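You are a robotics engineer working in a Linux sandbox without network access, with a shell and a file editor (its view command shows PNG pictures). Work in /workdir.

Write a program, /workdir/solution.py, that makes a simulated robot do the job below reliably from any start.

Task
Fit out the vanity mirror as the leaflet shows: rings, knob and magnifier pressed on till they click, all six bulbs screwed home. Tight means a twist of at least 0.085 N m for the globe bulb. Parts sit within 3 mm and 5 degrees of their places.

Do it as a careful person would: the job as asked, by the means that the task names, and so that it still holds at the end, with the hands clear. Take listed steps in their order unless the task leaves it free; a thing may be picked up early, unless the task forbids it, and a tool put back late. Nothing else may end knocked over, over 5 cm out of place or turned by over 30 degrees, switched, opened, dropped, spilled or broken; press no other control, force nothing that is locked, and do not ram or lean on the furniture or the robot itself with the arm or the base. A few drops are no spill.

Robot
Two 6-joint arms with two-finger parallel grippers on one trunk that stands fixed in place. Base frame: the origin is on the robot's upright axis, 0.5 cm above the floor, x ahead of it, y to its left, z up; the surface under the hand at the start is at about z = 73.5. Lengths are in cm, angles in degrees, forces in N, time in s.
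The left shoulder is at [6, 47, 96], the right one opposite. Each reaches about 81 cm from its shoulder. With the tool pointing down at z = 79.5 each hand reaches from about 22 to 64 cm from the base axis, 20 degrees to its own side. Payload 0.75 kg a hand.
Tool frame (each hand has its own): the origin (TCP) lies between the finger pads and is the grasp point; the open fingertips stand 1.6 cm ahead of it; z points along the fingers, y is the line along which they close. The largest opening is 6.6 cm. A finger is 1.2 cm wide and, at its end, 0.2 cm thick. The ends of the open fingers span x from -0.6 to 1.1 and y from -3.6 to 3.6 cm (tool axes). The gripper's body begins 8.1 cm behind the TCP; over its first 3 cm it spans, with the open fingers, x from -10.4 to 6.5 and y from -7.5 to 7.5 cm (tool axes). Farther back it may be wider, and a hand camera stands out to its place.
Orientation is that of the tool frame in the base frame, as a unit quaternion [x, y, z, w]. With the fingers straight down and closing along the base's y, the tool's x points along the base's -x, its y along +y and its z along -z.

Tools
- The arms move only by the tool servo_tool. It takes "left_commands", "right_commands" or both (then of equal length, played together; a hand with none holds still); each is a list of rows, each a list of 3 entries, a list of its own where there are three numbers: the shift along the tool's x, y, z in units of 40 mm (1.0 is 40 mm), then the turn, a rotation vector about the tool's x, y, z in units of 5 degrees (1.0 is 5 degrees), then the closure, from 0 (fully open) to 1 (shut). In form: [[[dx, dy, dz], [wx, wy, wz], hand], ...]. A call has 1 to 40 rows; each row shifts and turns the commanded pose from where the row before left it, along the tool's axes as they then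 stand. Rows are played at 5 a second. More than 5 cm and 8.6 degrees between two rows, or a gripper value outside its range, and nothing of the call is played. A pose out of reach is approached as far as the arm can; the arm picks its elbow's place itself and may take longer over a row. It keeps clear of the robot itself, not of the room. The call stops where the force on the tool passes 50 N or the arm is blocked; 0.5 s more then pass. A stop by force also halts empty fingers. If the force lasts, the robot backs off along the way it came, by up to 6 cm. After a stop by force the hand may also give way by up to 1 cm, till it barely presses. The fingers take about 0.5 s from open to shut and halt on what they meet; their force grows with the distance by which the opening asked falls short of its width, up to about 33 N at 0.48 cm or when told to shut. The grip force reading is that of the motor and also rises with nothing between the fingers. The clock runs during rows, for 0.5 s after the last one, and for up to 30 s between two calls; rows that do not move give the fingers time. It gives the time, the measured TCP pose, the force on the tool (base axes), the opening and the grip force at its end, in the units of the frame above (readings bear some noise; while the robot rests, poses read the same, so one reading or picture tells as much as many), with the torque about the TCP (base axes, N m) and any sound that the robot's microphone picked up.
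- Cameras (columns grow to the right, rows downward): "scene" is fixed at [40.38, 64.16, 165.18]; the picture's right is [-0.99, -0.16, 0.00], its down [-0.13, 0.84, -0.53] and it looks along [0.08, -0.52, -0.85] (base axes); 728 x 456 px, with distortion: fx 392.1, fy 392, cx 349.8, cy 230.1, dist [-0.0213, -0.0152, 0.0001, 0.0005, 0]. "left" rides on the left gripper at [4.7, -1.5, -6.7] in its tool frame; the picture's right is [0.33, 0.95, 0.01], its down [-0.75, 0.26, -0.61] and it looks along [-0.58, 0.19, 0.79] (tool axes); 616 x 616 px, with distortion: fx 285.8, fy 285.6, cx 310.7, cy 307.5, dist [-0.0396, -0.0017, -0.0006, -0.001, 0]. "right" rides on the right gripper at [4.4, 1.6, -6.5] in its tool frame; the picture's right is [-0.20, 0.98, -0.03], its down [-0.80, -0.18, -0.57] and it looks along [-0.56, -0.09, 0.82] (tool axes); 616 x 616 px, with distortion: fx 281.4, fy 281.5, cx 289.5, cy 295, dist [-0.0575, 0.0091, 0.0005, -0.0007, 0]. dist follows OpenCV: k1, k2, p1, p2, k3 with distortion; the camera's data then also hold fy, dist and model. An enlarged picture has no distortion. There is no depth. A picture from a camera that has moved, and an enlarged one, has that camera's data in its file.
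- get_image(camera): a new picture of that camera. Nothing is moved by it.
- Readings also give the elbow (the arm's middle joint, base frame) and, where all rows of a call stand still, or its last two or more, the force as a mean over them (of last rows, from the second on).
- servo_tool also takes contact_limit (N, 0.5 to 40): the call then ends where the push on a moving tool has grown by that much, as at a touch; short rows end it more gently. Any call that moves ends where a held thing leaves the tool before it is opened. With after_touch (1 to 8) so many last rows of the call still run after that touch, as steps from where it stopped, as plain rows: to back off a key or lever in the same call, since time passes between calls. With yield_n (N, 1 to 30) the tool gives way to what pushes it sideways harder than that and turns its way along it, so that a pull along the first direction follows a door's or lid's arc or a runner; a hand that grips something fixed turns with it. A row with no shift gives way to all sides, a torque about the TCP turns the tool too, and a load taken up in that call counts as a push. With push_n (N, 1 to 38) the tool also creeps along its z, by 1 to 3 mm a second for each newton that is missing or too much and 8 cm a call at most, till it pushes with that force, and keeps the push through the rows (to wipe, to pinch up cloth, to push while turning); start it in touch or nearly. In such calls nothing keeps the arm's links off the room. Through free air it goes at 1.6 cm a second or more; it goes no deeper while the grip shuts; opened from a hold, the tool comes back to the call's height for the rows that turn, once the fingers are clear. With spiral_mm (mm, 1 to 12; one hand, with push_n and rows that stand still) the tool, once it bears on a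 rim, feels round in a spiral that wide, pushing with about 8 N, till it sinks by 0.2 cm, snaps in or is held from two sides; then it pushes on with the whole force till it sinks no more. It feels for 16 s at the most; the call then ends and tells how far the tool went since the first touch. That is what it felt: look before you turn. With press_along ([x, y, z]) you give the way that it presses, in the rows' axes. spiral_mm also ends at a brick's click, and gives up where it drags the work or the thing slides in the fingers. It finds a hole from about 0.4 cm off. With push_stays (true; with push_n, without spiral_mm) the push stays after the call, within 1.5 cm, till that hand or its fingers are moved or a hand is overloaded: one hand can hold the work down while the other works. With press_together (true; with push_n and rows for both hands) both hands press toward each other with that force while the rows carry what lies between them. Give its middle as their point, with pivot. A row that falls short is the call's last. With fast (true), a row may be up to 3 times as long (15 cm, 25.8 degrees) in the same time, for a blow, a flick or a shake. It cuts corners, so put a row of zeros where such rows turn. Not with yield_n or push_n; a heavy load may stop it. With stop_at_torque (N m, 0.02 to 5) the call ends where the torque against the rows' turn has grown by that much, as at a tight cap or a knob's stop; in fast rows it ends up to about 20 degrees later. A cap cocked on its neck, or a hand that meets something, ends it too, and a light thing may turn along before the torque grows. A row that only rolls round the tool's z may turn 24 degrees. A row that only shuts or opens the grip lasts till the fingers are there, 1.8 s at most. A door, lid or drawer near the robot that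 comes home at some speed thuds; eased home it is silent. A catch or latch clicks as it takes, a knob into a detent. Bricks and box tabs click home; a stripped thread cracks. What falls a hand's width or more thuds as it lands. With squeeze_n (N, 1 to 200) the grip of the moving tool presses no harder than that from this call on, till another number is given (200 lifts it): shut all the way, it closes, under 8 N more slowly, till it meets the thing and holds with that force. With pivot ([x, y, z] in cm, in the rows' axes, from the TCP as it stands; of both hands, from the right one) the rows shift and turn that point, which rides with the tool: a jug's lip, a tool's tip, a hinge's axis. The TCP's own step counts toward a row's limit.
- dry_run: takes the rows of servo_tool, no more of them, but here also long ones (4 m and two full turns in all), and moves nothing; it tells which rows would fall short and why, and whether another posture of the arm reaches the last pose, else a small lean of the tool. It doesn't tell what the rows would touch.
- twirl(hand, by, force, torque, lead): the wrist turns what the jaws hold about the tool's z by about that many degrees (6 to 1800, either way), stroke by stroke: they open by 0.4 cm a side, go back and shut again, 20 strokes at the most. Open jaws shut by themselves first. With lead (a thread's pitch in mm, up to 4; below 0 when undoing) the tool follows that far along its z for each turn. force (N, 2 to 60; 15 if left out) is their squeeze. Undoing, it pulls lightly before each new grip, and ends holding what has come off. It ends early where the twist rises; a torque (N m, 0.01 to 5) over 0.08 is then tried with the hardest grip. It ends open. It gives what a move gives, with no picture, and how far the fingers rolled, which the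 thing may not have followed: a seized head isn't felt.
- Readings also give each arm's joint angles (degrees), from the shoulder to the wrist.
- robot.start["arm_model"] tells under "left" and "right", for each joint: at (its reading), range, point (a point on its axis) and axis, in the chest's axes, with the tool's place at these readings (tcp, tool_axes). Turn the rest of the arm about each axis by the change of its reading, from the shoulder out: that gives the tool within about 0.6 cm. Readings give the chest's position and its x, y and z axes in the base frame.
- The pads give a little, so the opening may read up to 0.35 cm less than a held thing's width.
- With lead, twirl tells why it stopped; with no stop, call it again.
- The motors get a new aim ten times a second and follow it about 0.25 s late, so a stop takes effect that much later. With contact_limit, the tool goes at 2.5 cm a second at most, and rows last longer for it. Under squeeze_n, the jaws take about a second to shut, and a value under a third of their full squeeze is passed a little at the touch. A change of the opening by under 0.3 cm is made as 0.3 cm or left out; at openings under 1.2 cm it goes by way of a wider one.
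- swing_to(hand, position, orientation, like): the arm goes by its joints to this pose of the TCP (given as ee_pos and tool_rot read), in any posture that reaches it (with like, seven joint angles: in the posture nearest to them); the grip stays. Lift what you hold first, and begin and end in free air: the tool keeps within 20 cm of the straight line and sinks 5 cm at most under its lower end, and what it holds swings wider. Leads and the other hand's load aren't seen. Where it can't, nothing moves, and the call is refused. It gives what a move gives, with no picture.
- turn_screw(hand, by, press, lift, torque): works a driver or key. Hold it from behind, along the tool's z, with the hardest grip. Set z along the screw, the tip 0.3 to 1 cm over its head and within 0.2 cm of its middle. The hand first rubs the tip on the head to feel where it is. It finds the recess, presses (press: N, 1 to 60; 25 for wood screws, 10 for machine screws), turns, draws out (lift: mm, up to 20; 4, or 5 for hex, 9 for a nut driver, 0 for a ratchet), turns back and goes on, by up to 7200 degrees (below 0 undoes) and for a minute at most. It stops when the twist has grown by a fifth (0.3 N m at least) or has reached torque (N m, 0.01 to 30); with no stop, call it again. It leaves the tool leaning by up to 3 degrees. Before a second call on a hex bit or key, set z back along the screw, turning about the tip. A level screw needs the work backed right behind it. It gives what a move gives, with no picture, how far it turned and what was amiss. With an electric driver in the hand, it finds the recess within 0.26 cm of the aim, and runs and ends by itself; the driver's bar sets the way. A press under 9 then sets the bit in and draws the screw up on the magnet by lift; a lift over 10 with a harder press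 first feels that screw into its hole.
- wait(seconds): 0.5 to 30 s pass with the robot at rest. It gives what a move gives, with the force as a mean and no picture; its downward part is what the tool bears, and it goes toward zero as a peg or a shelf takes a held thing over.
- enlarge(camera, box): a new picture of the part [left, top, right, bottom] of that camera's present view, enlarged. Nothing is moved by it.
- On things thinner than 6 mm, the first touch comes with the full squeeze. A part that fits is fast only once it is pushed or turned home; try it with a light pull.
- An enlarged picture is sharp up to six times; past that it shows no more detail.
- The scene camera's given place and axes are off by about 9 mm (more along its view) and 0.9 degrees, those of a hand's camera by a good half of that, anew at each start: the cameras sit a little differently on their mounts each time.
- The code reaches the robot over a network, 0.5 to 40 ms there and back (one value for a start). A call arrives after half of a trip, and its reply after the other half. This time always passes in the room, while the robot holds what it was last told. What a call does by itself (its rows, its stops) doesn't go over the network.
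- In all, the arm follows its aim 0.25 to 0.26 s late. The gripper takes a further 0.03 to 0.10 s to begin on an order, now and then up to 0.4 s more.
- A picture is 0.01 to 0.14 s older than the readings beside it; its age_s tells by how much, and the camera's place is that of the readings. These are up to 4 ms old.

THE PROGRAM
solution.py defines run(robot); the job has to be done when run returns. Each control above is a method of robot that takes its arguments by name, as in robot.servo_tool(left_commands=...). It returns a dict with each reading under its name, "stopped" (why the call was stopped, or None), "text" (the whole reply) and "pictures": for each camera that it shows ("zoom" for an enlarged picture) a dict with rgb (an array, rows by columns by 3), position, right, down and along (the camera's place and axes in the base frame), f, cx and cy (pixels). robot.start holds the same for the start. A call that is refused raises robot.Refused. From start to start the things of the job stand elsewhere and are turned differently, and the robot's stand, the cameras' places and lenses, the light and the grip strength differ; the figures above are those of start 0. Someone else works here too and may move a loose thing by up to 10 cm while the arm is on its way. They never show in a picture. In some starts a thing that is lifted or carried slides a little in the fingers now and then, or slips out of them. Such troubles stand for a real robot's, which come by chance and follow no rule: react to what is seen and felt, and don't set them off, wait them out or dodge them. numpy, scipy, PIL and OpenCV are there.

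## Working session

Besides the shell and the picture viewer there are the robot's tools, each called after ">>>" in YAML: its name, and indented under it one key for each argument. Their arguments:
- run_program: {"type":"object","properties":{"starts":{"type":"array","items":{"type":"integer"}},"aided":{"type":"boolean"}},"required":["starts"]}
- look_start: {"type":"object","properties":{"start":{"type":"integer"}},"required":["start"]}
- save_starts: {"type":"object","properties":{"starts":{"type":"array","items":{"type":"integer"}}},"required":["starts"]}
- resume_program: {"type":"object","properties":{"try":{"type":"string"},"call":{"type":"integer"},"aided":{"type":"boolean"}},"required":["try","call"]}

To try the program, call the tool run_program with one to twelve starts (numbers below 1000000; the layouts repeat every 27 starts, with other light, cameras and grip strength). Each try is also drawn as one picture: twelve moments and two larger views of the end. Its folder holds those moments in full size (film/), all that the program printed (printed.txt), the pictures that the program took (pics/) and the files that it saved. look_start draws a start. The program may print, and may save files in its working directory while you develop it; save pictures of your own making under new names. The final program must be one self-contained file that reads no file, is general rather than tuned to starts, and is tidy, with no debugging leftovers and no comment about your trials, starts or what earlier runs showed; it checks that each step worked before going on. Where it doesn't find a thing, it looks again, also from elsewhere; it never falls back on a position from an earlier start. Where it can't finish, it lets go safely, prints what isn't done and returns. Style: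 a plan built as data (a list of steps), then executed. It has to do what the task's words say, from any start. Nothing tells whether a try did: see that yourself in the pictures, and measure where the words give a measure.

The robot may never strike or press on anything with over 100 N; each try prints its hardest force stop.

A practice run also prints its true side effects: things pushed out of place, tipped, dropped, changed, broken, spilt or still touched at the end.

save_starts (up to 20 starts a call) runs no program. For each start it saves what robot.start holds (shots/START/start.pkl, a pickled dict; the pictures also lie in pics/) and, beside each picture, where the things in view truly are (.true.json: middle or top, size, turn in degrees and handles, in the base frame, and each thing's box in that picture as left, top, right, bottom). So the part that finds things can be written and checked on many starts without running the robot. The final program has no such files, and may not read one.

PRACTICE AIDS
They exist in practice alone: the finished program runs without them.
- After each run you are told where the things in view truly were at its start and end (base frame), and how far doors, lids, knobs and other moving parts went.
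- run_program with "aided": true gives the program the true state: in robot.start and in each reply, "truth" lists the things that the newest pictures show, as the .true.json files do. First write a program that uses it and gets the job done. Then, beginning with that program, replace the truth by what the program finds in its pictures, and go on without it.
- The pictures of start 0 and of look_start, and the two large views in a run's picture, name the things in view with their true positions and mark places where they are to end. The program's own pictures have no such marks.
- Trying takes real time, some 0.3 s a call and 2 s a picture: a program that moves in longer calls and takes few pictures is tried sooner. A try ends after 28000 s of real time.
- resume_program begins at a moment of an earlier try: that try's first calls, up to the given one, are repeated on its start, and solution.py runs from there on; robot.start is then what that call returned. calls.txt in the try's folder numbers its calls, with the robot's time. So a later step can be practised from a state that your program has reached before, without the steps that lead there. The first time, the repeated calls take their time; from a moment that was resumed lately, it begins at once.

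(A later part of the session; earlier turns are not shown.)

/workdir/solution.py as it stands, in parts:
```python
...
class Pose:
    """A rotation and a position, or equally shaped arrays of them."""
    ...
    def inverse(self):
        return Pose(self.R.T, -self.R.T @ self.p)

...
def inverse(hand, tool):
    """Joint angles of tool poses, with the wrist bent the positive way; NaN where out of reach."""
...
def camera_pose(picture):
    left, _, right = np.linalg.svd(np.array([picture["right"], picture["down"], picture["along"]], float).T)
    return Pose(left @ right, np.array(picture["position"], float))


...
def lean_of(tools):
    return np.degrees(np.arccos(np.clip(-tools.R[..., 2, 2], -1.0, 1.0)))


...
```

>>> run_program:
  starts: [689,690,691,692,693,694,695,696,697,698,699,700]
  aided: false

```text
start 689: the program ran to its end; ended at 1510 s after 915 calls; force stops 0; side effects: van bulb0 is still touched; picture: runs/073_start689/film.png
truly, at the start (base frame, cm): vanity mirror middle [46.1, 2.0, 76.7], turned -93.0 degrees; trim ring middle [31.8, -27.8, 75.2], turned -63.0 degrees; trim ring middle [50.9, -38.6, 75.2], turned -4.0 degrees; trim ring middle [44.3, -40.1, 75.2], turned 27.0 degrees; trim ring middle [42.0, -21.9, 75.2], turned 15.0 degrees; trim ring middle [64.7, -13.6, 75.2], turned -56.0 degrees; trim ring middle [54.0, -28.2, 75.2], turned 166.0 degrees; globe bulb middle [37.7, 39.1, 76.1], turned -94.0 degrees; globe bulb middle [29.5, 27.7, 76.2], turned -98.0 degrees; globe bulb middle [47.0, 42.1, 76.1], turned -106.0 degrees; globe bulb middle [47.5, 21.9, 76.1], turned -104.0 degrees; globe bulb middle [60.3, 44.8, 76.1], turned -23.0 degrees; globe bulb middle [62.6, 22.4, 76.1], turned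 -99.0 degrees; dimmer knob middle [54.0, -20.4, 75.5], turned -101.0 degrees; magnifying mirror middle [68.7, -20.7, 75.3], turned -94.0 degrees; bulb rack middle [44.9, 30.8, 75.6], turned -90.0 degrees
truly, at the end (base frame, cm): vanity mirror middle [45.1, 1.3, 76.7], turned -95.0 degrees; trim ring middle [44.5, -10.3, 77.9], turned -72.0 degrees; trim ring middle [46.7, 12.8, 77.9], turned -65.0 degrees; trim ring middle [52.9, -11.1, 77.9], turned -147.0 degrees; trim ring middle [36.0, -9.5, 77.9], turned 45.0 degrees; trim ring middle [38.2, 13.6, 77.9], turned -27.0 degrees; trim ring middle [55.2, 12.0, 77.9], turned -144.0 degrees; globe bulb middle [33.4, 52.8, 86.6], turned -79.0 degrees; globe bulb middle [55.2, 12.0, 80.5], turned 0.0 degrees; globe bulb middle [44.5, -10.3, 80.5], turned 59.0 degrees; globe bulb middle [47.5, 21.9, 76.1], turned -104.0 degrees; globe bulb middle [52.9, -11.1, 80.5], turned 57.0 degrees; globe bulb middle [36.0, -9.5, 80.5], turned 90.0 degrees; dimmer knob middle [34.8, -1.7, 78.1], turned -103.0 degrees; magnifying mirror middle [35.5, 5.7, 78.0], turned -53.0 degrees; bulb rack middle [44.9, 30.8, 75.6], turned -90.0 degrees
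Setback: the ring sits badly in the fingers
Setback: the left arm cannot reach that far
Setback: row 1 steps farther than a row can; nothing moved
Setback: a hand is still full
Setback: row 1 steps farther than a row can; nothing moved
Setback: a hand is still full
Setback: row 1 steps farther than a row can; nothing moved
Setback: a hand is still full
Setback: row 1 steps farther than a row can; nothing moved
Setback: a hand is still full
Setback: row 1 steps farther than a row can; nothing moved
Setback: a hand is still full
Setback: row 1 steps farther than a row can; nothing moved
Setback: a hand is still full
Setback: row 1 steps farther than a row can; nothing moved
Setback: a hand is still full
Setback: row 1 steps farther than a row can; nothing moved
Setback: a hand is still full
Setback: row 1 steps farther than a row can; nothing moved
Setback: a hand is still full
Setback: row 1 steps farther than a row can; nothing moved
Setback: a hand is still full
Setback: row 1 steps farther than a row can; nothing moved
Setback: a hand is still full
Setback: row 1 steps farther than a row can; nothing moved
Setback: a hand is still full
Setback: row 1 steps farther than a row can; nothing moved
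Setback: a hand is still full
Setback: row 1 steps farther than a row can; nothing moved
Setback: row 1 steps farther than a row can; nothing moved
Setback: row 1 steps farther than a row can; nothing moved
Setback: row 1 steps farther than a row can; nothing moved
Not done: bulb, bulb.

start 690: the program ran to its end; ended at 2226 s after 1236 calls; force stops 0; side effects: none; picture: runs/073_start690/film.png
truly, at the start (base frame, cm): vanity mirror middle [47.4, -6.7, 75.4], turned 176.0 degrees; trim ring middle [39.9, -32.4, 74.0], turned -167.0 degrees; trim ring middle [45.8, -28.8, 74.0], turned -120.0 degrees; trim ring middle [62.5, -29.6, 74.0], turned -7.0 degrees; trim ring middle [38.1, -38.0, 74.0], turned -120.0 degrees; trim ring middle [54.0, -27.6, 74.0], turned -108.0 degrees; trim ring middle [54.7, -35.3, 74.0], turned 46.0 degrees; globe bulb middle [38.7, 12.5, 74.9], turned -104.0 degrees; globe bulb middle [51.7, 13.4, 74.9], turned -133.0 degrees; globe bulb middle [28.5, 20.1, 74.9], turned -141.0 degrees; globe bulb middle [39.3, 20.3, 75.4], turned 64.0 degrees; globe bulb middle [44.6, 40.8, 74.8], turned -137.0 degrees; globe bulb middle [66.4, 34.5, 74.8], turned 130.0 degrees; dimmer knob middle [30.2, -29.4, 74.2], turned 162.0 degrees; magnifying mirror middle [46.1, -38.8, 74.1], turned -13.0 degrees; bulb rack middle [47.3, 27.5, 74.4], turned -93.0 degrees
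truly, at the end (base frame, cm): vanity mirror middle [47.2, -7.1, 75.4], turned 176.0 degrees; trim ring middle [35.6, -6.7, 76.6], turned 164.0 degrees; trim ring middle [34.9, -15.2, 76.6], turned -109.0 degrees; trim ring middle [58.7, -8.5, 76.6], turned -44.0 degrees; trim ring middle [36.3, 1.8, 76.6], turned 162.0 degrees; trim ring middle [58.1, -17.0, 76.6], turned 58.0 degrees; trim ring middle [59.4, 0.0, 76.6], turned -49.0 degrees; globe bulb middle [34.9, -15.2, 79.2], turned 58.0 degrees; globe bulb middle [35.6, -6.7, 79.2], turned 89.0 degrees; globe bulb middle [58.7, -8.5, 79.2], turned 88.0 degrees; globe bulb middle [36.3, 1.8, 79.2], turned 90.0 degrees; globe bulb middle [59.4, 0.0, 79.2], turned 30.0 degrees; globe bulb middle [58.1, -17.0, 79.2], turned 179.0 degrees; dimmer knob middle [44.0, 3.2, 76.8], turned 26.0 degrees; magnifying mirror middle [51.5, 2.6, 76.7], turned -166.0 degrees; bulb rack middle [47.3, 27.5, 74.4], turned -94.0 degrees
The mirror is fitted out.

start 691: the program ran to its end; ended at 1643 s after 936 calls; force stops 0; side effects: none; picture: runs/073_start691/film.png
truly, at the start (base frame, cm): 
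truly, at the end (base frame, cm): 
The mirror is fitted out.

start 692: the program ran to its end; ended at 1748 s after 995 calls; force stops 0; side effects: none; picture: runs/073_start692/film.png
truly, at the start (base frame, cm): vanity mirror middle [47.7, -2.1, 75.4], turned -99.0 degrees; trim ring middle [29.3, -3.1, 74.0], turned -13.0 degrees; trim ring middle [36.3, -43.9, 74.0], turned -89.0 degrees; trim ring middle [62.7, -31.1, 74.0], turned 89.0 degrees; trim ring middle [31.0, -28.8, 74.0], turned 5.0 degrees; trim ring middle [38.8, -32.2, 74.0], turned 146.0 degrees; trim ring middle [53.1, -27.6, 74.0], turned 26.0 degrees; globe bulb middle [37.4, 33.2, 74.9], turned 131.0 degrees; globe bulb middle [33.8, 22.3, 74.9], turned -43.0 degrees; globe bulb middle [67.0, 27.5, 74.9], turned -101.0 degrees; globe bulb middle [64.8, 19.6, 74.9], turned -123.0 degrees; globe bulb middle [51.1, 16.7, 74.9], turned 75.0 degrees; globe bulb middle [59.6, 38.0, 74.8], turned -97.0 degrees; dimmer knob middle [63.1, -14.8, 74.2], turned -45.0 degrees; magnifying mirror middle [45.5, -34.8, 74.1], turned 1.0 degrees; bulb rack middle [48.4, 25.4, 74.4], turned -93.0 degrees
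truly, at the end (base frame, cm): vanity mirror middle [47.4, -2.1, 75.4], turned -99.0 degrees; trim ring middle [46.1, -13.6, 76.6], turned 48.0 degrees; trim ring middle [49.8, 9.3, 76.6], turned 90.0 degrees; trim ring middle [41.4, 10.6, 76.6], turned 44.0 degrees; trim ring middle [58.1, 8.0, 76.6], turned 137.0 degrees; trim ring middle [37.7, -12.3, 76.6], turned -152.0 degrees; trim ring middle [54.5, -15.0, 76.6], turned 101.0 degrees; globe bulb middle [41.4, 10.6, 79.2], turned -14.0 degrees; globe bulb middle [46.1, -13.6, 79.2], turned 45.0 degrees; globe bulb middle [37.7, -12.3, 79.2], turned 76.0 degrees; globe bulb middle [58.1, 8.0, 79.2], turned -1.0 degrees; globe bulb middle [54.5, -15.0, 79.2], turned -164.0 degrees; globe bulb middle [49.8, 9.3, 79.2], turned -18.0 degrees; dimmer knob middle [36.9, -4.5, 76.8], turned -90.0 degrees; magnifying mirror middle [38.1, 2.9, 76.7], turned -150.0 degrees; bulb rack middle [48.4, 25.4, 74.4], turned -93.0 degrees
The mirror is fitted out.

start 693: the program ran to its end; ended at 1796 s after 1044 calls; force stops 0; side effects: none; picture: runs/073_start693/film.png
truly, at the start (base frame, cm): vanity mirror middle [41.8, 4.3, 75.7], turned -84.0 degrees; trim ring middle [66.3, -28.7, 74.3], turned -66.0 degrees; trim ring middle [39.4, -24.2, 74.3], turned -4.0 degrees; trim ring middle [50.3, -21.2, 74.3], turned 139.0 degrees; trim ring middle [50.7, -30.3, 74.3], turned -146.0 degrees; trim ring middle [46.4, -35.0, 74.3], turned -82.0 degrees; trim ring middle [60.3, -10.0, 74.3], turned -2.0 degrees; globe bulb middle [62.1, 35.6, 75.1], turned 86.0 degrees; globe bulb middle [25.4, 22.9, 75.1], turned 81.0 degrees; globe bulb middle [60.4, 18.6, 75.1], turned -104.0 degrees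; globe bulb middle [28.5, 31.7, 75.1], turned -84.0 degrees; globe bulb middle [37.9, 48.9, 75.1], turned -56.0 degrees; globe bulb middle [55.1, 27.0, 75.1], turned -140.0 degrees; dimmer knob middle [64.8, -18.4, 74.5], turned -14.0 degrees; magnifying mirror middle [35.5, -31.8, 74.4], turned 164.0 degrees; bulb rack middle [41.9, 30.6, 74.7], turned -85.0 degrees
truly, at the end (base frame, cm): vanity mirror middle [40.8, 4.4, 75.7], turned -84.0 degrees; trim ring middle [40.1, 16.0, 76.9], turned -97.0 degrees; trim ring middle [42.4, -7.1, 76.9], turned 71.0 degrees; trim ring middle [50.9, -6.2, 76.9], turned 167.0 degrees; trim ring middle [33.9, -7.9, 76.9], turned 29.0 degrees; trim ring middle [31.7, 15.2, 76.9], turned 42.0 degrees; globe bulb middle [48.6, 16.9, 79.5], turned -28.0 degrees; globe bulb middle [33.9, -7.9, 79.5], turned 77.0 degrees; globe bulb middle [42.4, -7.1, 79.5], turned 77.0 degrees; globe bulb middle [40.1, 16.0, 79.5], turned -28.0 degrees; globe bulb middle [50.9, -6.2, 79.5], turned 90.0 degrees; globe bulb middle [31.7, 15.2, 79.5], turned -1.0 degrees; dimmer knob middle [31.2, -0.5, 77.1], turned 62.0 degrees; magnifying mirror middle [30.5, 6.9, 77.0], turned -16.0 degrees; bulb rack middle [41.9, 30.6, 74.7], turned -85.0 degrees
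Setback: the knob is no longer where it was
The mirror is fitted out.

start 694: the program ran to its end; ended at 1917 s after 1069 calls; force stops 0; side effects: none; picture: runs/073_start694/film.png
truly, at the start (base frame, cm): vanity mirror middle [47.6, 1.3, 76.6], turned -95.0 degrees; trim ring middle [40.3, -26.7, 75.2], turned 39.0 degrees; trim ring middle [50.6, -34.1, 75.2], turned -4.0 degrees; trim ring middle [53.1, -18.4, 75.2], turned -68.0 degrees; trim ring middle [35.1, -20.4, 75.2], turned 36.0 degrees; trim ring middle [41.3, -16.9, 75.2], turned -161.0 degrees; trim ring middle [57.6, -36.5, 75.2], turned 97.0 degrees; globe bulb middle [35.5, 23.3, 76.1], turned -158.0 degrees; globe bulb middle [36.0, 45.1, 76.0], turned -150.0 degrees; globe bulb middle [66.4, 12.3, 76.1], turned 175.0 degrees; globe bulb middle [62.4, 33.2, 76.1], turned 48.0 degrees; globe bulb middle [56.4, 42.0, 76.0], turned -91.0 degrees; globe bulb middle [65.7, 22.3, 76.1], turned -112.0 degrees; dimmer knob middle [70.7, -28.5, 75.4], turned -82.0 degrees; magnifying mirror middle [38.7, -39.2, 75.3], turned -58.0 degrees; bulb rack middle [49.0, 30.8, 75.6], turned -93.0 degrees
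truly, at the end (base frame, cm): vanity mirror middle [46.8, 1.3, 76.6], turned -97.0 degrees; trim ring middle [40.2, 13.8, 77.8], turned -69.0 degrees; trim ring middle [45.9, -10.3, 77.8], turned 98.0 degrees; trim ring middle [37.4, -9.3, 77.8], turned 54.0 degrees; trim ring middle [57.1, 11.7, 77.8], turned -97.0 degrees; trim ring middle [48.6, 12.8, 77.8], turned 153.0 degrees; trim ring middle [54.3, -11.3, 77.8], turned 67.0 degrees; globe bulb middle [48.6, 12.8, 80.4], turned -14.0 degrees; globe bulb middle [45.9, -10.3, 80.4], turned 46.0 degrees; globe bulb middle [54.3, -11.3, 80.4], turned -153.0 degrees; globe bulb middle [40.2, 13.8, 80.4], turned -15.0 degrees; globe bulb middle [57.1, 11.7, 80.4], turned -18.0 degrees; globe bulb middle [37.4, -9.3, 80.4], turned 89.0 degrees; dimmer knob middle [36.4, -1.5, 78.0], turned -24.0 degrees; magnifying mirror middle [37.3, 6.0, 77.9], turned -164.0 degrees; bulb rack middle [49.0, 30.8, 75.6], turned -93.0 degrees
Setback: the ring is no longer where it was
Setback: the ring is no longer where it was
The mirror is fitted out.

start 695: the program ran to its end; ended at 1639 s after 913 calls; force stops 0; side effects: none; picture: runs/073_start695/film.png
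truly, at the start (base frame, cm): vanity mirror middle [42.3, -2.4, 77.0], turned -101.0 degrees; trim ring middle [35.9, -21.7, 75.6], turned -115.0 degrees; trim ring middle [39.1, -35.3, 75.6], turned 174.0 degrees; trim ring middle [39.1, -42.0, 75.6], turned -74.0 degrees; trim ring middle [55.6, -40.4, 75.6], turned -112.0 degrees; trim ring middle [48.5, -26.8, 75.6], turned 161.0 degrees; trim ring middle [37.6, -28.5, 75.6], turned 14.0 degrees; globe bulb middle [65.4, 11.9, 76.5], turned -153.0 degrees; globe bulb middle [62.3, 34.3, 76.5], turned -1.0 degrees; globe bulb middle [32.5, 35.5, 76.5], turned 152.0 degrees; globe bulb middle [32.7, 23.2, 76.5], turned -14.0 degrees; globe bulb middle [64.9, 22.5, 76.5], turned -6.0 degrees; globe bulb middle [39.3, 48.7, 76.6], turned 28.0 degrees; dimmer knob middle [43.0, -25.9, 75.8], turned 73.0 degrees; magnifying mirror middle [32.9, -37.2, 75.7], turned 97.0 degrees; bulb rack middle [47.1, 25.7, 76.0], turned -94.0 degrees
truly, at the end (base frame, cm): vanity mirror middle [41.6, -2.5, 77.0], turned -104.0 degrees; trim ring middle [36.6, 10.7, 78.2], turned -161.0 degrees; trim ring middle [39.4, -13.9, 78.2], turned 126.0 degrees; trim ring middle [47.7, -15.9, 78.2], turned -36.0 degrees; trim ring middle [31.1, -11.9, 78.2], turned -144.0 degrees; trim ring middle [53.1, 6.7, 78.2], turned 82.0 degrees; trim ring middle [44.8, 8.7, 78.2], turned -93.0 degrees; globe bulb middle [53.1, 6.7, 80.8], turned 13.0 degrees; globe bulb middle [44.8, 8.7, 80.8], turned -65.0 degrees; globe bulb middle [39.4, -13.9, 80.8], turned 29.0 degrees; globe bulb middle [31.1, -11.9, 80.8], turned -16.0 degrees; globe bulb middle [36.6, 10.7, 80.8], turned -15.0 degrees; globe bulb middle [47.7, -15.9, 80.8], turned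 -66.0 degrees; dimmer knob middle [31.0, -4.0, 78.4], turned -49.0 degrees; magnifying mirror middle [32.7, 3.3, 78.3], turned 34.0 degrees; bulb rack middle [47.1, 25.7, 76.0], turned -94.0 degrees
The mirror is fitted out.

start 696: the program ran to its end; ended at 2188 s after 1186 calls; force stops 0; side effects: none; picture: runs/073_start696/film.png
truly, at the start (base frame, cm): vanity mirror middle [50.9, -2.1, 75.8], turned -8.0 degrees; trim ring middle [30.8, -22.7, 74.4], turned 22.0 degrees; trim ring middle [45.2, -36.7, 74.4], turned 76.0 degrees; trim ring middle [61.4, -27.3, 74.4], turned 29.0 degrees; trim ring middle [67.7, -35.6, 74.4], turned -56.0 degrees; trim ring middle [34.8, -39.8, 74.4], turned 6.0 degrees; globe bulb middle [62.9, 31.7, 75.3], turned 69.0 degrees; globe bulb middle [35.7, 33.0, 75.3], turned -23.0 degrees; globe bulb middle [64.5, 20.3, 75.4], turned 53.0 degrees; globe bulb middle [58.9, 16.6, 75.4], turned -86.0 degrees; globe bulb middle [56.8, 40.2, 75.4], turned -87.0 degrees; globe bulb middle [32.1, 20.4, 75.4], turned 92.0 degrees; dimmer knob middle [40.1, -27.8, 74.6], turned -58.0 degrees; magnifying mirror middle [55.3, -26.7, 74.5], turned 105.0 degrees; bulb rack middle [49.0, 25.8, 74.8], turned -96.0 degrees
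truly, at the end (base frame, cm): vanity mirror middle [48.3, -3.7, 75.8], turned -20.0 degrees; trim ring middle [59.4, -7.3, 77.0], turned -121.0 degrees; trim ring middle [34.7, -7.2, 77.0], turned -145.0 degrees; trim ring middle [56.4, -15.3, 77.0], turned 33.0 degrees; trim ring middle [62.3, 0.7, 77.0], turned 48.0 degrees; trim ring middle [40.6, 8.8, 77.0], turned -23.0 degrees; trim ring middle [37.6, 0.8, 77.0], turned -81.0 degrees; globe bulb middle [34.7, -7.2, 79.6], turned 58.0 degrees; globe bulb middle [62.3, 0.7, 79.6], turned 41.0 degrees; globe bulb middle [37.6, 0.8, 79.6], turned 74.0 degrees; globe bulb middle [40.6, 8.8, 79.6], turned 81.0 degrees; globe bulb middle [56.4, -15.3, 79.6], turned 177.0 degrees; globe bulb middle [59.4, -7.3, 79.6], turned 18.0 degrees; dimmer knob middle [48.6, -14.5, 77.2], turned 156.0 degrees; magnifying mirror middle [41.6, -11.9, 77.1], turned 153.0 degrees; bulb rack middle [49.5, 25.4, 74.8], turned -96.0 degrees
The mirror is fitted out.

start 697: the program ran to its end; ended at 1994 s after 1126 calls; force stops 0; side effects: none; picture: runs/073_start697/film.png
truly, at the start (base frame, cm): vanity mirror middle [43.3, -4.1, 75.7], turned -179.0 degrees; trim ring middle [48.5, -21.4, 74.3], turned 25.0 degrees; trim ring middle [35.5, -44.3, 74.3], turned -169.0 degrees; trim ring middle [66.1, -16.2, 74.3], turned -170.0 degrees; trim ring middle [58.5, -39.7, 74.3], turned 5.0 degrees; trim ring middle [43.6, -31.4, 74.3], turned -151.0 degrees; trim ring middle [32.1, -32.3, 74.3], turned 69.0 degrees; globe bulb middle [64.2, 33.9, 75.2], turned 40.0 degrees; globe bulb middle [64.3, 22.8, 75.2], turned 24.0 degrees; globe bulb middle [50.2, 36.3, 75.2], turned -62.0 degrees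; globe bulb middle [36.9, 35.6, 75.2], turned 130.0 degrees; globe bulb middle [64.0, -4.9, 75.2], turned -162.0 degrees; globe bulb middle [63.7, 10.1, 75.2], turned 73.0 degrees; dimmer knob middle [39.5, -24.8, 74.5], turned 47.0 degrees; magnifying mirror middle [54.9, -29.5, 74.4], turned -165.0 degrees; bulb rack middle [46.0, 24.2, 74.7], turned -89.0 degrees
truly, at the end (base frame, cm): vanity mirror middle [42.1, -3.8, 75.7], turned -179.0 degrees; trim ring middle [30.5, -4.4, 76.9], turned 99.0 degrees; trim ring middle [53.7, -4.1, 76.9], turned 71.0 degrees; trim ring middle [30.4, 4.1, 76.9], turned -68.0 degrees; trim ring middle [53.8, -12.6, 76.9], turned 179.0 degrees; trim ring middle [30.6, -12.9, 76.9], turned -106.0 degrees; trim ring middle [53.6, 4.4, 76.9], turned -36.0 degrees; globe bulb middle [53.6, 4.4, 79.5], turned 0.0 degrees; globe bulb middle [30.5, -4.4, 79.5], turned -2.0 degrees; globe bulb middle [30.6, -12.9, 79.5], turned -16.0 degrees; globe bulb middle [53.7, -4.1, 79.5], turned 45.0 degrees; globe bulb middle [53.8, -12.6, 79.5], turned -167.0 degrees; globe bulb middle [30.4, 4.1, 79.5], turned -15.0 degrees; dimmer knob middle [38.0, 6.2, 77.1], turned -58.0 degrees; magnifying mirror middle [45.5, 6.3, 77.0], turned 150.0 degrees; bulb rack middle [46.0, 24.2, 74.7], turned -89.0 degrees
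Setback: the ring did not click
The mirror is fitted out.

start 698: the program ran to its end; ended at 2286 s after 1295 calls; force stops 0; side effects: none; picture: runs/073_start698/film.png
truly, at the start (base frame, cm): vanity mirror middle [48.3, 4.7, 75.7], turned -179.0 degrees; trim ring middle [65.6, -25.0, 74.2], turned 138.0 degrees; trim ring middle [50.1, -40.7, 74.2], turned -125.0 degrees; trim ring middle [52.1, -19.8, 74.2], turned 132.0 degrees; trim ring middle [43.5, -22.6, 74.2], turned -7.0 degrees; trim ring middle [71.0, -18.8, 74.2], turned 18.0 degrees; trim ring middle [60.6, -33.0, 74.2], turned 46.0 degrees; globe bulb middle [62.2, 26.0, 75.2], turned 55.0 degrees; globe bulb middle [47.0, 40.4, 75.2], turned 19.0 degrees; globe bulb middle [32.0, 31.6, 75.1], turned -97.0 degrees; globe bulb middle [44.6, 25.9, 77.3], turned 160.0 degrees; globe bulb middle [35.9, 38.0, 75.2], turned 149.0 degrees; globe bulb middle [62.7, 35.0, 75.2], turned 32.0 degrees; dimmer knob middle [46.2, -32.4, 74.4], turned -95.0 degrees; magnifying mirror middle [57.8, -25.4, 74.3], turned -33.0 degrees; bulb rack middle [44.8, 29.2, 74.6], turned -94.0 degrees
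truly, at the end (base frame, cm): vanity mirror middle [48.0, 4.7, 75.7], turned -179.0 degrees; trim ring middle [36.4, 4.1, 76.8], turned -83.0 degrees; trim ring middle [59.6, 12.8, 76.8], turned 140.0 degrees; trim ring middle [59.6, 4.3, 76.8], turned -20.0 degrees; trim ring middle [59.7, -4.2, 76.8], turned -97.0 degrees; trim ring middle [36.4, 12.6, 76.8], turned 16.0 degrees; trim ring middle [36.5, -4.4, 76.8], turned 135.0 degrees; globe bulb middle [36.5, -4.4, 79.5], turned 74.0 degrees; globe bulb middle [59.7, -4.2, 79.5], turned -13.0 degrees; globe bulb middle [36.4, 4.1, 79.5], turned 118.0 degrees; globe bulb middle [59.6, 4.3, 79.5], turned -80.0 degrees; globe bulb middle [36.4, 12.6, 79.5], turned -1.0 degrees; globe bulb middle [59.6, 12.8, 79.5], turned 3.0 degrees; dimmer knob middle [43.9, 14.6, 77.1], turned -105.0 degrees; magnifying mirror middle [51.4, 14.7, 76.9], turned -123.0 degrees; bulb rack middle [44.9, 29.2, 74.6], turned -95.0 degrees
Setback: the ring is no longer where it was
The mirror is fitted out.

start 699: the program ran to its end; ended at 1721 s after 944 calls; force stops 0; side effects: none; picture: runs/073_start699/film.png
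truly, at the start (base frame, cm): vanity mirror middle [45.7, -4.5, 76.8], turned -96.0 degrees; trim ring middle [62.1, -15.8, 75.3], turned -175.0 degrees; trim ring middle [50.8, -32.0, 75.3], turned -121.0 degrees; trim ring middle [43.2, -34.9, 75.3], turned 148.0 degrees; trim ring middle [36.5, -23.8, 75.3], turned -150.0 degrees; trim ring middle [55.0, -41.1, 75.3], turned 70.0 degrees; trim ring middle [35.4, -41.8, 75.3], turned -162.0 degrees; globe bulb middle [33.6, 22.3, 76.2], turned -53.0 degrees; globe bulb middle [62.6, 17.8, 76.3], turned 129.0 degrees; globe bulb middle [44.7, 36.8, 76.3], turned 103.0 degrees; globe bulb middle [37.2, 35.4, 76.3], turned -45.0 degrees; globe bulb middle [41.0, 13.0, 76.2], turned 103.0 degrees; globe bulb middle [60.0, 34.9, 76.2], turned 116.0 degrees; dimmer knob middle [41.6, -25.5, 75.5], turned -128.0 degrees; magnifying mirror middle [60.9, -24.4, 75.4], turned 109.0 degrees; bulb rack middle [48.0, 22.1, 75.7], turned -96.0 degrees
truly, at the end (base frame, cm): vanity mirror middle [45.3, -4.6, 76.8], turned -97.0 degrees; trim ring middle [52.8, -17.2, 77.9], turned -175.0 degrees; trim ring middle [47.2, 6.8, 77.9], turned 161.0 degrees; trim ring middle [35.9, -15.1, 77.9], turned -153.0 degrees; trim ring middle [44.3, -16.2, 77.9], turned -169.0 degrees; trim ring middle [38.8, 7.9, 77.9], turned -30.0 degrees; trim ring middle [55.6, 5.8, 77.9], turned 109.0 degrees; globe bulb middle [55.6, 5.8, 80.5], turned 31.0 degrees; globe bulb middle [38.8, 7.9, 80.5], turned -30.0 degrees; globe bulb middle [44.3, -16.2, 80.5], turned 44.0 degrees; globe bulb middle [35.9, -15.1, 80.5], turned 59.0 degrees; globe bulb middle [52.8, -17.2, 80.5], turned -130.0 degrees; globe bulb middle [47.2, 6.8, 80.5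], turned -15.0 degrees; dimmer knob middle [34.8, -7.4, 78.1], turned -40.0 degrees; magnifying mirror middle [35.8, 0.1, 78.0], turned 94.0 degrees; bulb rack middle [48.0, 22.1, 75.7], turned -96.0 degrees
The mirror is fitted out.

start 700: the program ran to its end; ended at 1666 s after 946 calls; force stops 0; side effects: none; picture: runs/073_start700/film.png
truly, at the start (base frame, cm): vanity mirror middle [40.4, -5.3, 75.5], turned -96.0 degrees; trim ring middle [28.5, -30.4, 74.1], turned -8.0 degrees; trim ring middle [44.3, -31.1, 74.1], turned -152.0 degrees; trim ring middle [67.8, -24.5, 74.1], turned 77.0 degrees; trim ring middle [52.9, -34.0, 74.1], turned 2.0 degrees; trim ring middle [48.5, -38.6, 74.1], turned 32.0 degrees; trim ring middle [56.1, -25.2, 74.1], turned -147.0 degrees; globe bulb middle [30.2, 22.2, 75.1], turned -148.0 degrees; globe bulb middle [46.2, 28.3, 77.2], turned -1.0 degrees; globe bulb middle [72.6, 31.0, 75.1], turned -53.0 degrees; globe bulb middle [62.3, 13.2, 75.1], turned -45.0 degrees; globe bulb middle [43.1, 39.6, 75.1], turned 76.0 degrees; globe bulb middle [50.6, 14.8, 75.1], turned -117.0 degrees; dimmer knob middle [34.2, -48.3, 74.3], turned -93.0 degrees; magnifying mirror middle [55.7, -41.7, 74.2], turned 21.0 degrees; bulb rack middle [46.6, 24.8, 74.5], turned -83.0 degrees
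truly, at the end (base frame, cm): vanity mirror middle [39.8, -5.5, 75.5], turned -97.0 degrees; trim ring middle [41.7, 6.0, 76.7], turned -146.0 degrees; trim ring middle [50.1, 4.9, 76.7], turned 83.0 degrees; trim ring middle [33.2, 7.0, 76.7], turned 46.0 degrees; trim ring middle [38.9, -17.1, 76.7], turned 122.0 degrees; trim ring middle [47.3, -18.1, 76.7], turned -147.0 degrees; trim ring middle [30.5, -16.1, 76.7], turned -30.0 degrees; globe bulb middle [47.3, -18.1, 79.3], turned -134.0 degrees; globe bulb middle [30.5, -16.1, 79.3], turned 60.0 degrees; globe bulb middle [50.1, 4.9, 79.3], turned -27.0 degrees; globe bulb middle [33.2, 7.0, 79.3], turned -15.0 degrees; globe bulb middle [38.9, -17.1, 79.3], turned 46.0 degrees; globe bulb middle [41.7, 6.0, 79.3], turned -14.0 degrees; dimmer knob middle [29.4, -8.3, 76.9], turned -154.0 degrees; magnifying mirror middle [30.3, -0.8, 76.8], turned 124.0 degrees; bulb rack middle [46.5, 24.8, 74.5], turned -83.0 degrees
The mirror is fitted out.
```

```bash
cd /workdir; ls runs/073_start689 runs/073_start689/pics | tail -8; tail -32 runs/073_start689/calls.txt | cut -c1-420
```

```text
942_left.json
942_left.png
948_left.json
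948_left.png
953_left.json
953_left.png
958_left.json
958_left.png
866 1452.2 s servo_tool
867 1456.5 s servo_tool
868 1458.4 s servo_tool
869 1459.8 s servo_tool
870 1464.8 s servo_tool
871 1465.8 s servo_tool
872 1466.7 s servo_tool
873 1467.6 s servo_tool
874 1468.5 s servo_tool
875 1469.4 s servo_tool
876 1470.3 s servo_tool
877 1472.3 s servo_tool
878 1473.4 s servo_tool
879 1475.7 s servo_tool
880 1476.4 s swing_to
881 1477.6 s servo_tool
882 1477.6 s get_image
883 1480.6 s servo_tool
884 1489.2 s servo_tool
885 1493.1 s servo_tool
886 1493.8 s swing_to
887 1495.5 s servo_tool
888 1495.5 s get_image
889 1497.1 s servo_tool
890 1499.4 s servo_tool
891 1502.1 s servo_tool
892 1504.0 s servo_tool
893 1504.0 s get_image
894 1505.1 s servo_tool
895 1505.8 s servo_tool
896 1507.4 s servo_tool
897 1507.4 s get_image
```

View /workdir/runs/073_start689/film.png

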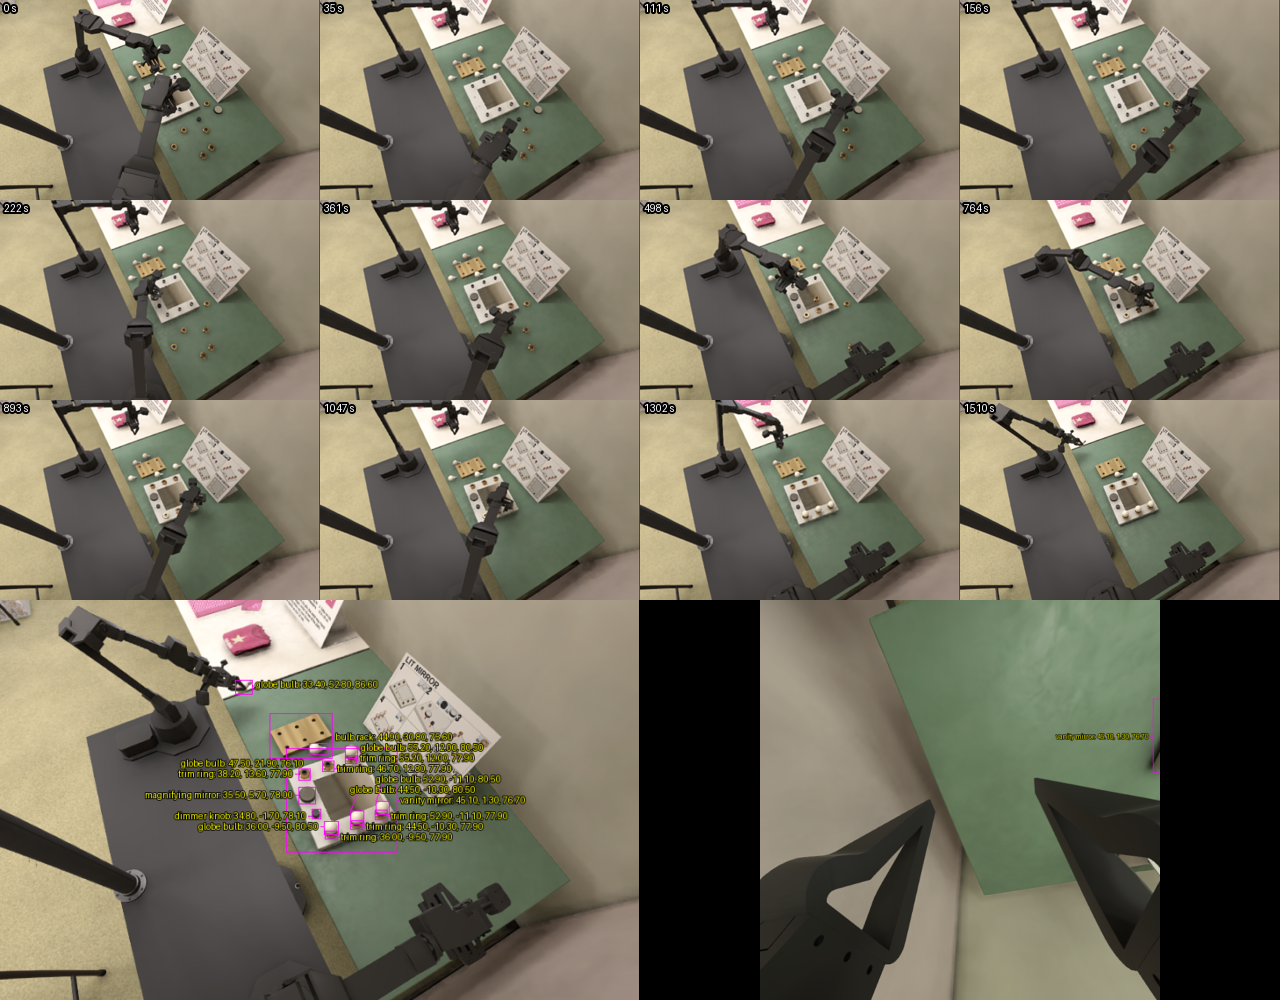

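```bash
cd /workdir && cat src/h_routes.py
```

```text
# ---------------------------------------------------------------- choosing holds and routes

LEANS, LONG_LEANS, YAWS = (0, 10, 20, 30, 38, 45, 52), (0, 12, *range(24, 61, 4)), np.arange(0.0, 360.0, 15.0)
TIP_CORNERS = np.array([[-0.095, 0.0, TIP_AHEAD], [0.945, 0.0, TIP_AHEAD]])
ON_THE_GLASS = np.transpose(combinations((-3.5, 0.0, 3.5), (-1.5, 3.0, 7.5), (0.0,)))
RELAY_PRICE, DETOUR_PRICE = 6.0, 40.0
EASY_REACH, FARTHEST_REACH, DRAG = 70.0, 76.0, 4.0
# How much nearer to the fingertips a part is taken, how much room is kept over other things, and the price.
BOLDNESS = [(0.0, 0.2, 0.0), (0.5, 0.2, 2.5), (0.9, 0.2, 4.5), (1.4, 0.2, 7.0), (1.9, 0.2, 9.5),
            (1.9, -0.1, 13.0), (1.9, -0.4, 15.0)]


@dataclass
class Move:
    """An arm takes a part by `hold`, its tool pose in the part's frame, to a seat or to the pose `relay`."""
    cost: float
    arm: Arm
    part: Part
    hold: Pose
    relay: Pose = None


def cheapest(moves, limit=np.inf):
    return min((move for move in moves if move.cost < limit), key=lambda move: move.cost, default=None)


def anchored(rotations, own_point, position):
    """The tool poses with these rotations that have a point of their own at this position."""
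    return Pose(rotations, position - (rotations @ own_point[..., None])[..., 0])


def hovering(tools):
    return tools.shifted(1.5 * Z - 3.5 * tools.R[..., 2])


def lean_of(tools):
    return np.degrees(np.arccos(np.clip(-tools.R[..., 2, 2], -1.0, 1.0)))


def clear_of_base(holds, margin):
    """Whether the pads' edges keep so far from a bulb's neck and thread when they shut on its globe by each hold."""
    points = np.r_[NECK[::4], THREAD[::4], circle(1.0, -2.1, 12), circle(0.67, -3.3, 12)]
    x, y, z = np.moveaxis((points - holds.p[:, None]) @ holds.R, -1, 0)
    back = TIP_AHEAD - z
    beside = np.max([-back, -0.1 - 0.34 * back - x, x - 0.95 - 0.19 * back], axis=0)
    return np.all((np.abs(y) < 2.1 - 0.5 * margin) | (beside > margin), axis=1)


def holds_on(kind, pose, towards=YAWS, stretch=0.0, room=0.0):
    """The tool poses that grip a part which lies like this, in the part's frame. With `stretch` they take it
    that much nearer to the fingertips and lean more; with more `room` they keep farther from a bulb's base."""
    leans = LONG_LEANS if stretch else LEANS
    if kind is BULB:
        rotations = leaning(pose.p, *combinations(towards, leans, range(0, 360, 10 if stretch else 20))).R
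        holds = pose.inverse() @ anchored(rotations, np.array([0.35, 0.0, 0.3 + stretch]), pose.p)
        return holds[clear_of_base(holds, 0.1 + stretch * max(0.12 + 0.3 * room, 0.0))]
    towards, leans = combinations(towards, (-30, -15) + leans)
    holds = anchored(leaning(pose.p, towards, leans).R, [0.42, 0.0, 1.2] + 0.004 * leans[:, None] * X, np.zeros(3))
    return holds.shifted(Z * (min(0.2 + 0.3 * stretch, 0.5) * kind.height - holds(TIP_CORNERS)[..., 2:].min(1)))


def efforts(arm, tools, opening, terrain):
    """How awkward it is to come down to each of these tool poses; infinite where it can't be done."""
    leans = lean_of(tools)
    costs = np.where(leans < 66.0, arm.strain(tools) + (leans / 35.0) ** 2 + 6.0 * ramp(leans, 45.0, 66.0) ** 2, np.inf)
    for more in (lambda poses: 0.3 * arm.strain(poses.shifted(6.0 * Z)), lambda poses: terrain.cramp(poses, opening),
                 lambda poses: 0.5 * terrain.cramp(hovering(poses), FULL_OPENING),
                 lambda poses: 0.05 * arm.strain(hovering(poses))):
        usable = np.isfinite(costs)
        costs[usable] += more(tools[usable])
    return costs


def some_usable(holds, costs, count):
    """The cheapest of the holds, and others spread evenly over all that are usable."""
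    order = np.argsort(costs)[:np.isfinite(costs).sum()]
    chosen = order[np.unique((np.linspace(0.0, 0.999, count) ** 2 * len(order)).astype(int))] if len(order) else order
    return holds[chosen], costs[chosen]


class Router:
    """Finds the easiest way to bring a part to a step's seat: straight, or by laying it down once between."""

    def __init__(self, bench, step):
        self.bench, self.kind, self.terrain = bench, step.kind, bench.terrain()
        self.seats = upright(bench.mirror(step.seat) + Z * step.kind.resting, YAWS)

    def seating(self, arm, holds, slack=0.0):
        """The effort of seating the part by each hold, for each yaw. A bulb has to lie well between the pads with
        its base facing the camera, and there should be room to turn it on."""
        base, deep = -holds.R[:, 2], np.linalg.norm(holds.p, axis=1) < 1.4 + 4.0 * slack
        fitting = deep & (base[:, 0] > 0.55 - slack) & (np.abs(base[:, 1]) < 0.35 + slack) | (self.kind is not BULB)
        costs, tools = np.full((len(base), len(YAWS)), np.inf), self.seats @ holds[fitting][:, None]
        blindness = self.bench.blindness(arm, tools.shifted(3.0 * Z))
        costs[fitting] = efforts(arm, tools, self.kind.opening, self.terrain) + blindness
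        return np.clip(np.roll(costs, 1, axis=1) - 1.5, costs, costs + 2.5) if self.kind is BULB else costs

    def seating_rotation(self, arm):
        """The tool's rotation in which the arm seats most easily what it carries."""
        hold = arm.load.pose.inverse()
        costs = self.seating(arm, hold[None], slack=0.15)[0]
        if not np.isfinite(costs).any():
            raise Trouble(f"the {self.kind.name} sits badly in the fingers")
        return (self.seats[costs.argmin()] @ hold).R

    def lying_at(self, place):
        position, yaws = place + Z * self.kind.lying, YAWS[::2]
        return bulb_at(position, yaws, LYING_TILT) if self.kind is BULB else upright(position, yaws)

    def free_places(self):
        bench = self.bench
        bare = (self.terrain.layers[::2, ::2, 0] < bench.table + 0.1) & (bench.on_table > 0)
        free = cv2.erode(np.uint8(bare), disc(6.5 / CELL))[::6, ::6] > 0
        places = [place for place in chart_points(bench.table)[::6, ::6][free]
                  if 25.0 < min(radius(hand, place) for hand in SIDE) < 58.0]
        return places[::len(places) // 24 + 1] + [place for place in bench.mirror(ON_THE_GLASS)
                                                  if all(norm(flat(part.pose.p - place)) > 9.0 for part in bench.loose)]

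    def picks_of(self, part, plan=None):
        """For each arm that can take the part, usable holds and their efforts. Where there are few, bolder
        ones are added."""
        picks = []
        for arm in self.bench.arms:
            outwards = outward(arm.hand, part.pose.p) + np.arange(-60.0, 61.0, 4.0)
            for stretch, headroom, price in BOLDNESS * (radius(arm.hand, part.pose.p) < FARTHEST_REACH):
                holds = holds_on(self.kind, part.pose, outwards if stretch else YAWS, stretch, headroom)
                terrain = self.bench.terrain(part, plan, headroom)
                costs = price + efforts(arm, part.pose @ holds, self.kind.opening, terrain)
                usable = np.isfinite(costs)
                picks += [(arm, part, holds[usable], costs[usable])] * bool(usable.any())
                if usable.sum() > (20 if self.kind is BULB else 0):
                    break
        return picks

    def final_effort(self, part):
        """How awkward it would be to take the part from beside the finished mirror."""
        finished = [replace(step, placed=True, done=True) for step in self.bench.plan]
        return min((costs.min() for *_, costs in self.picks_of(part, finished)), default=np.inf)

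    def best_move(self):
        """Parts that lie at the seat, or that the finished mirror would wall in, are taken first. None if no
        part can be gripped."""
        parts = [part for part in self.bench.loose if part.kind is self.kind]
        walled_in = [part for part in parts if self.final_effort(part) > 9.0]
        at_seat = [part for part in parts if norm(flat(part.pose.p - self.seats.p[0])) < 2.0 * self.kind.radius + 1.0]
        return (cheapest(self.moves(at_seat), DETOUR_PRICE + RELAY_PRICE)
                or cheapest(self.moves(walled_in), DETOUR_PRICE + RELAY_PRICE) or cheapest(self.moves(parts)))

    def way_out(self):
        """A move to the open table for a part that could hardly be taken later, if there is one."""
        parts = [part for part in self.bench.loose if part.kind is self.kind and self.final_effort(part) > 20.0]
        return cheapest(move for move in self.moves(parts) if move.relay and move.relay.p[2] < self.bench.mirror.p[2])

    def best_nip(self):
        """How an arm can best nip the near side of a flat part on the table, to drag it nearer; None if it can't."""
        bench, kind, moves = self.bench, self.kind, []
        parts = [part for part in bench.loose if part.kind is kind and part.pose.p[2] < bench.table + 1.0]
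        shorts, turns, leans = combinations(np.arange(-0.3, 0.7 * kind.radius, 0.05), range(-15, 16, 3), range(40, 59))
        nips = anchored(leaning(Z, turns, leans).R, TIP_CORNERS[0], (kind.height - 0.2) * Z - shorts[:, None] * X)
        for arm, part in itertools.product(bench.arms, parts):
            facing, terrain = upright(part.pose.p, outward(arm.hand, part.pose.p)), bench.terrain(without=part)
            costs = 30.0 * shorts + sum(arm.strain(tools) + terrain.cramp(tools, kind.opening)
                                        for tools in (facing @ nips, facing @ nips.shifted(-DRAG * X)))
            moves.append(Move(costs.min(), arm, part, part.pose.inverse() @ facing @ nips[costs.argmin()]))
        return cheapest(moves)

    def moves(self, parts):
        picks, moves = [pick for part in parts for pick in self.picks_of(part)], []
        for arm, part, holds, costs in picks:
            costs = costs + self.seating(arm, holds).min(1)
            moves.append(Move(costs.min(), arm, part, holds[costs.argmin()]))
        if picks and min(move.cost for move in moves) > RELAY_PRICE + 3.0:
            onward = self.onward()
            for arm, part, holds, costs in sorted(picks, key=lambda pick: pick[3].min())[:4]:
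                moves += self.relays(arm, part, *some_usable(holds, costs, 100), onward)
        return moves

    def onward(self):
        """For each free place, the ways in which the part can lie there and the effort from there to its seat."""
        holds, onward = holds_on(self.kind, self.lying_at(np.zeros(3))[0]), []
        usable = [(arm, *some_usable(holds, self.seating(arm, holds).min(1), 120)) for arm in self.bench.arms]
        if not any(len(seating) for _, _, seating in usable):
            raise Trouble(f"the {self.kind.name}'s place is out of reach")
        for place in self.free_places():
            poses = self.lying_at(place)
            costs = np.full(len(poses.p), DETOUR_PRICE + 0.3 * norm(place - self.seats.p[0]))
            for arm, own, seating in usable:
                picking = efforts(arm, poses[:, None] @ own, self.kind.opening, self.terrain)
                costs = np.minimum(costs, np.min(picking + seating, axis=1, initial=np.inf))
            onward.append((poses, costs))
        return onward

    def relays(self, arm, part, holds, picking, onward):
        moves = []
        for poses, rest in onward:
            costs = picking + efforts(arm, poses[:, None] @ holds, self.kind.opening, self.terrain) + rest[:, None]
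            lie, hold = np.unravel_index(costs.argmin(), costs.shape)
            moves.append(Move(costs.min() + RELAY_PRICE, arm, part, holds[hold], poses[lie]))
        return moves

    def resting_place(self, arm):
        """The pose in which the arm can lay down most easily what it carries; where that has slid far in the
        fingers, a little higher or tilted."""
        hold, spins = arm.load.pose.inverse(), upright(np.zeros(3), YAWS[::2])
        lies = [self.lying_at(place)[:, None] @ spins for place in self.free_places()]
        for lift, tilt in ((0.0, 0.0), (0.5, 0.0), (0.5, 20.0), (0.5, -20.0), (1.2, 0.0), (1.2, 40.0), (1.2, -40.0)):
            poses = [lie.shifted(Z * lift) @ Pose(turn(hold.R[:, 1] * tilt), np.zeros(3)) for lie in lies]
            costs = np.array([efforts(arm, pose @ hold, self.kind.opening, self.terrain) for pose in poses])
            if np.isfinite(costs).any():
                place, *lie = np.unravel_index(costs.argmin(), costs.shape)
                return poses[place][tuple(lie)]
        raise Trouble(f"there is no room to lay the {self.kind.name} down")
```

```bash
cd /workdir && cat > tmp/lp.py <<'E'
import sys,json,glob,os
sys.path.insert(0,'/workdir')
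from solution import *
np.set_printoptions(precision=1,suppress=True,linewidth=200)
d='/workdir/runs/'+sys.argv[1]
fs=sorted(glob.glob(d+'/pics/*.json'),key=lambda f:int(os.path.basename(f).split('_')[0]))
print(json.load(open(fs[-1])))
M={'left':Pose(np.array([[.33,.95,.01],[-.75,.26,-.61],[-.58,.19,.79]]).T,np.array([4.7,-1.5,-6.7])),'right':Pose(np.array([[-.2,.98,-.03],[-.8,-.18,-.57],[-.56,-.09,.82]]).T,np.array([4.4,1.6,-6.5]))}
ims=[]
for f in fs[-int(sys.argv[2]):]:
    j=json.load(open(f)); h=f.split('_')[-1][:-5]; T=camera_pose(j)@M[h].inverse(); u,_,v=np.linalg.svd(T.R); T=Pose(u@v,T.p)
    print(os.path.basename(f),T.p,'lean',round(float(lean_of(T))),inverse(h,T)); ims.append(cv2.resize(cv2.imread(f[:-4]+'png'),(400,400)))
cv2.imwrite('/workdir/tmp/last.png',np.hstack(ims[-4:]))
E
python tmp/lp.py 073_start689 6; head -3 runs/073_start689/calls.txt; wc -l runs/073_start689/calls.txt
```

```text
{'position': [30.49, 57.25, 94.83], 'right': [0.618, -0.6026, 0.505], 'down': [-0.7409, -0.6613, 0.1173], 'along': [0.2634, -0.4466, -0.8551], 'f': 268.1, 'cx': 313.2, 'cy': 299.8, 'fy': 267.6, 'dist': [-0.041, 0.0076, 0.0007, 0.0011, 0], 'model': 'radial', 'age_s': 0.017}
900_left.json [54.3 12.9 87.3] lean 7 [33.4 54.4 38.4  5.5 83.6  1.7]
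915_left.json [54.3 13.1 87.1] lean 6 [33.2 54.3 39.1  5.5 83.3  1.5]
942_left.json [54.  13.3 88.6] lean 7 [33.2 51.2 42.2  5.4 82.1  1.4]
948_left.json [37.2 41.7 82.3] lean 29 [ -3.5   5.2 143.3  63.4  23.7 149.3]
953_left.json [38.4 40.3 84. ] lean 26 [  0.2   4.3 137.2  43.8  28.5 174.7]
958_left.json [32.8 53.7 87.7] lean 42 [-23.3 -17.9 160.5 102.1  13.2  93.8]
1 1.6 s swing_to
2 3.3 s swing_to
3 5.8 s servo_tool
897 runs/073_start689/calls.txt
```

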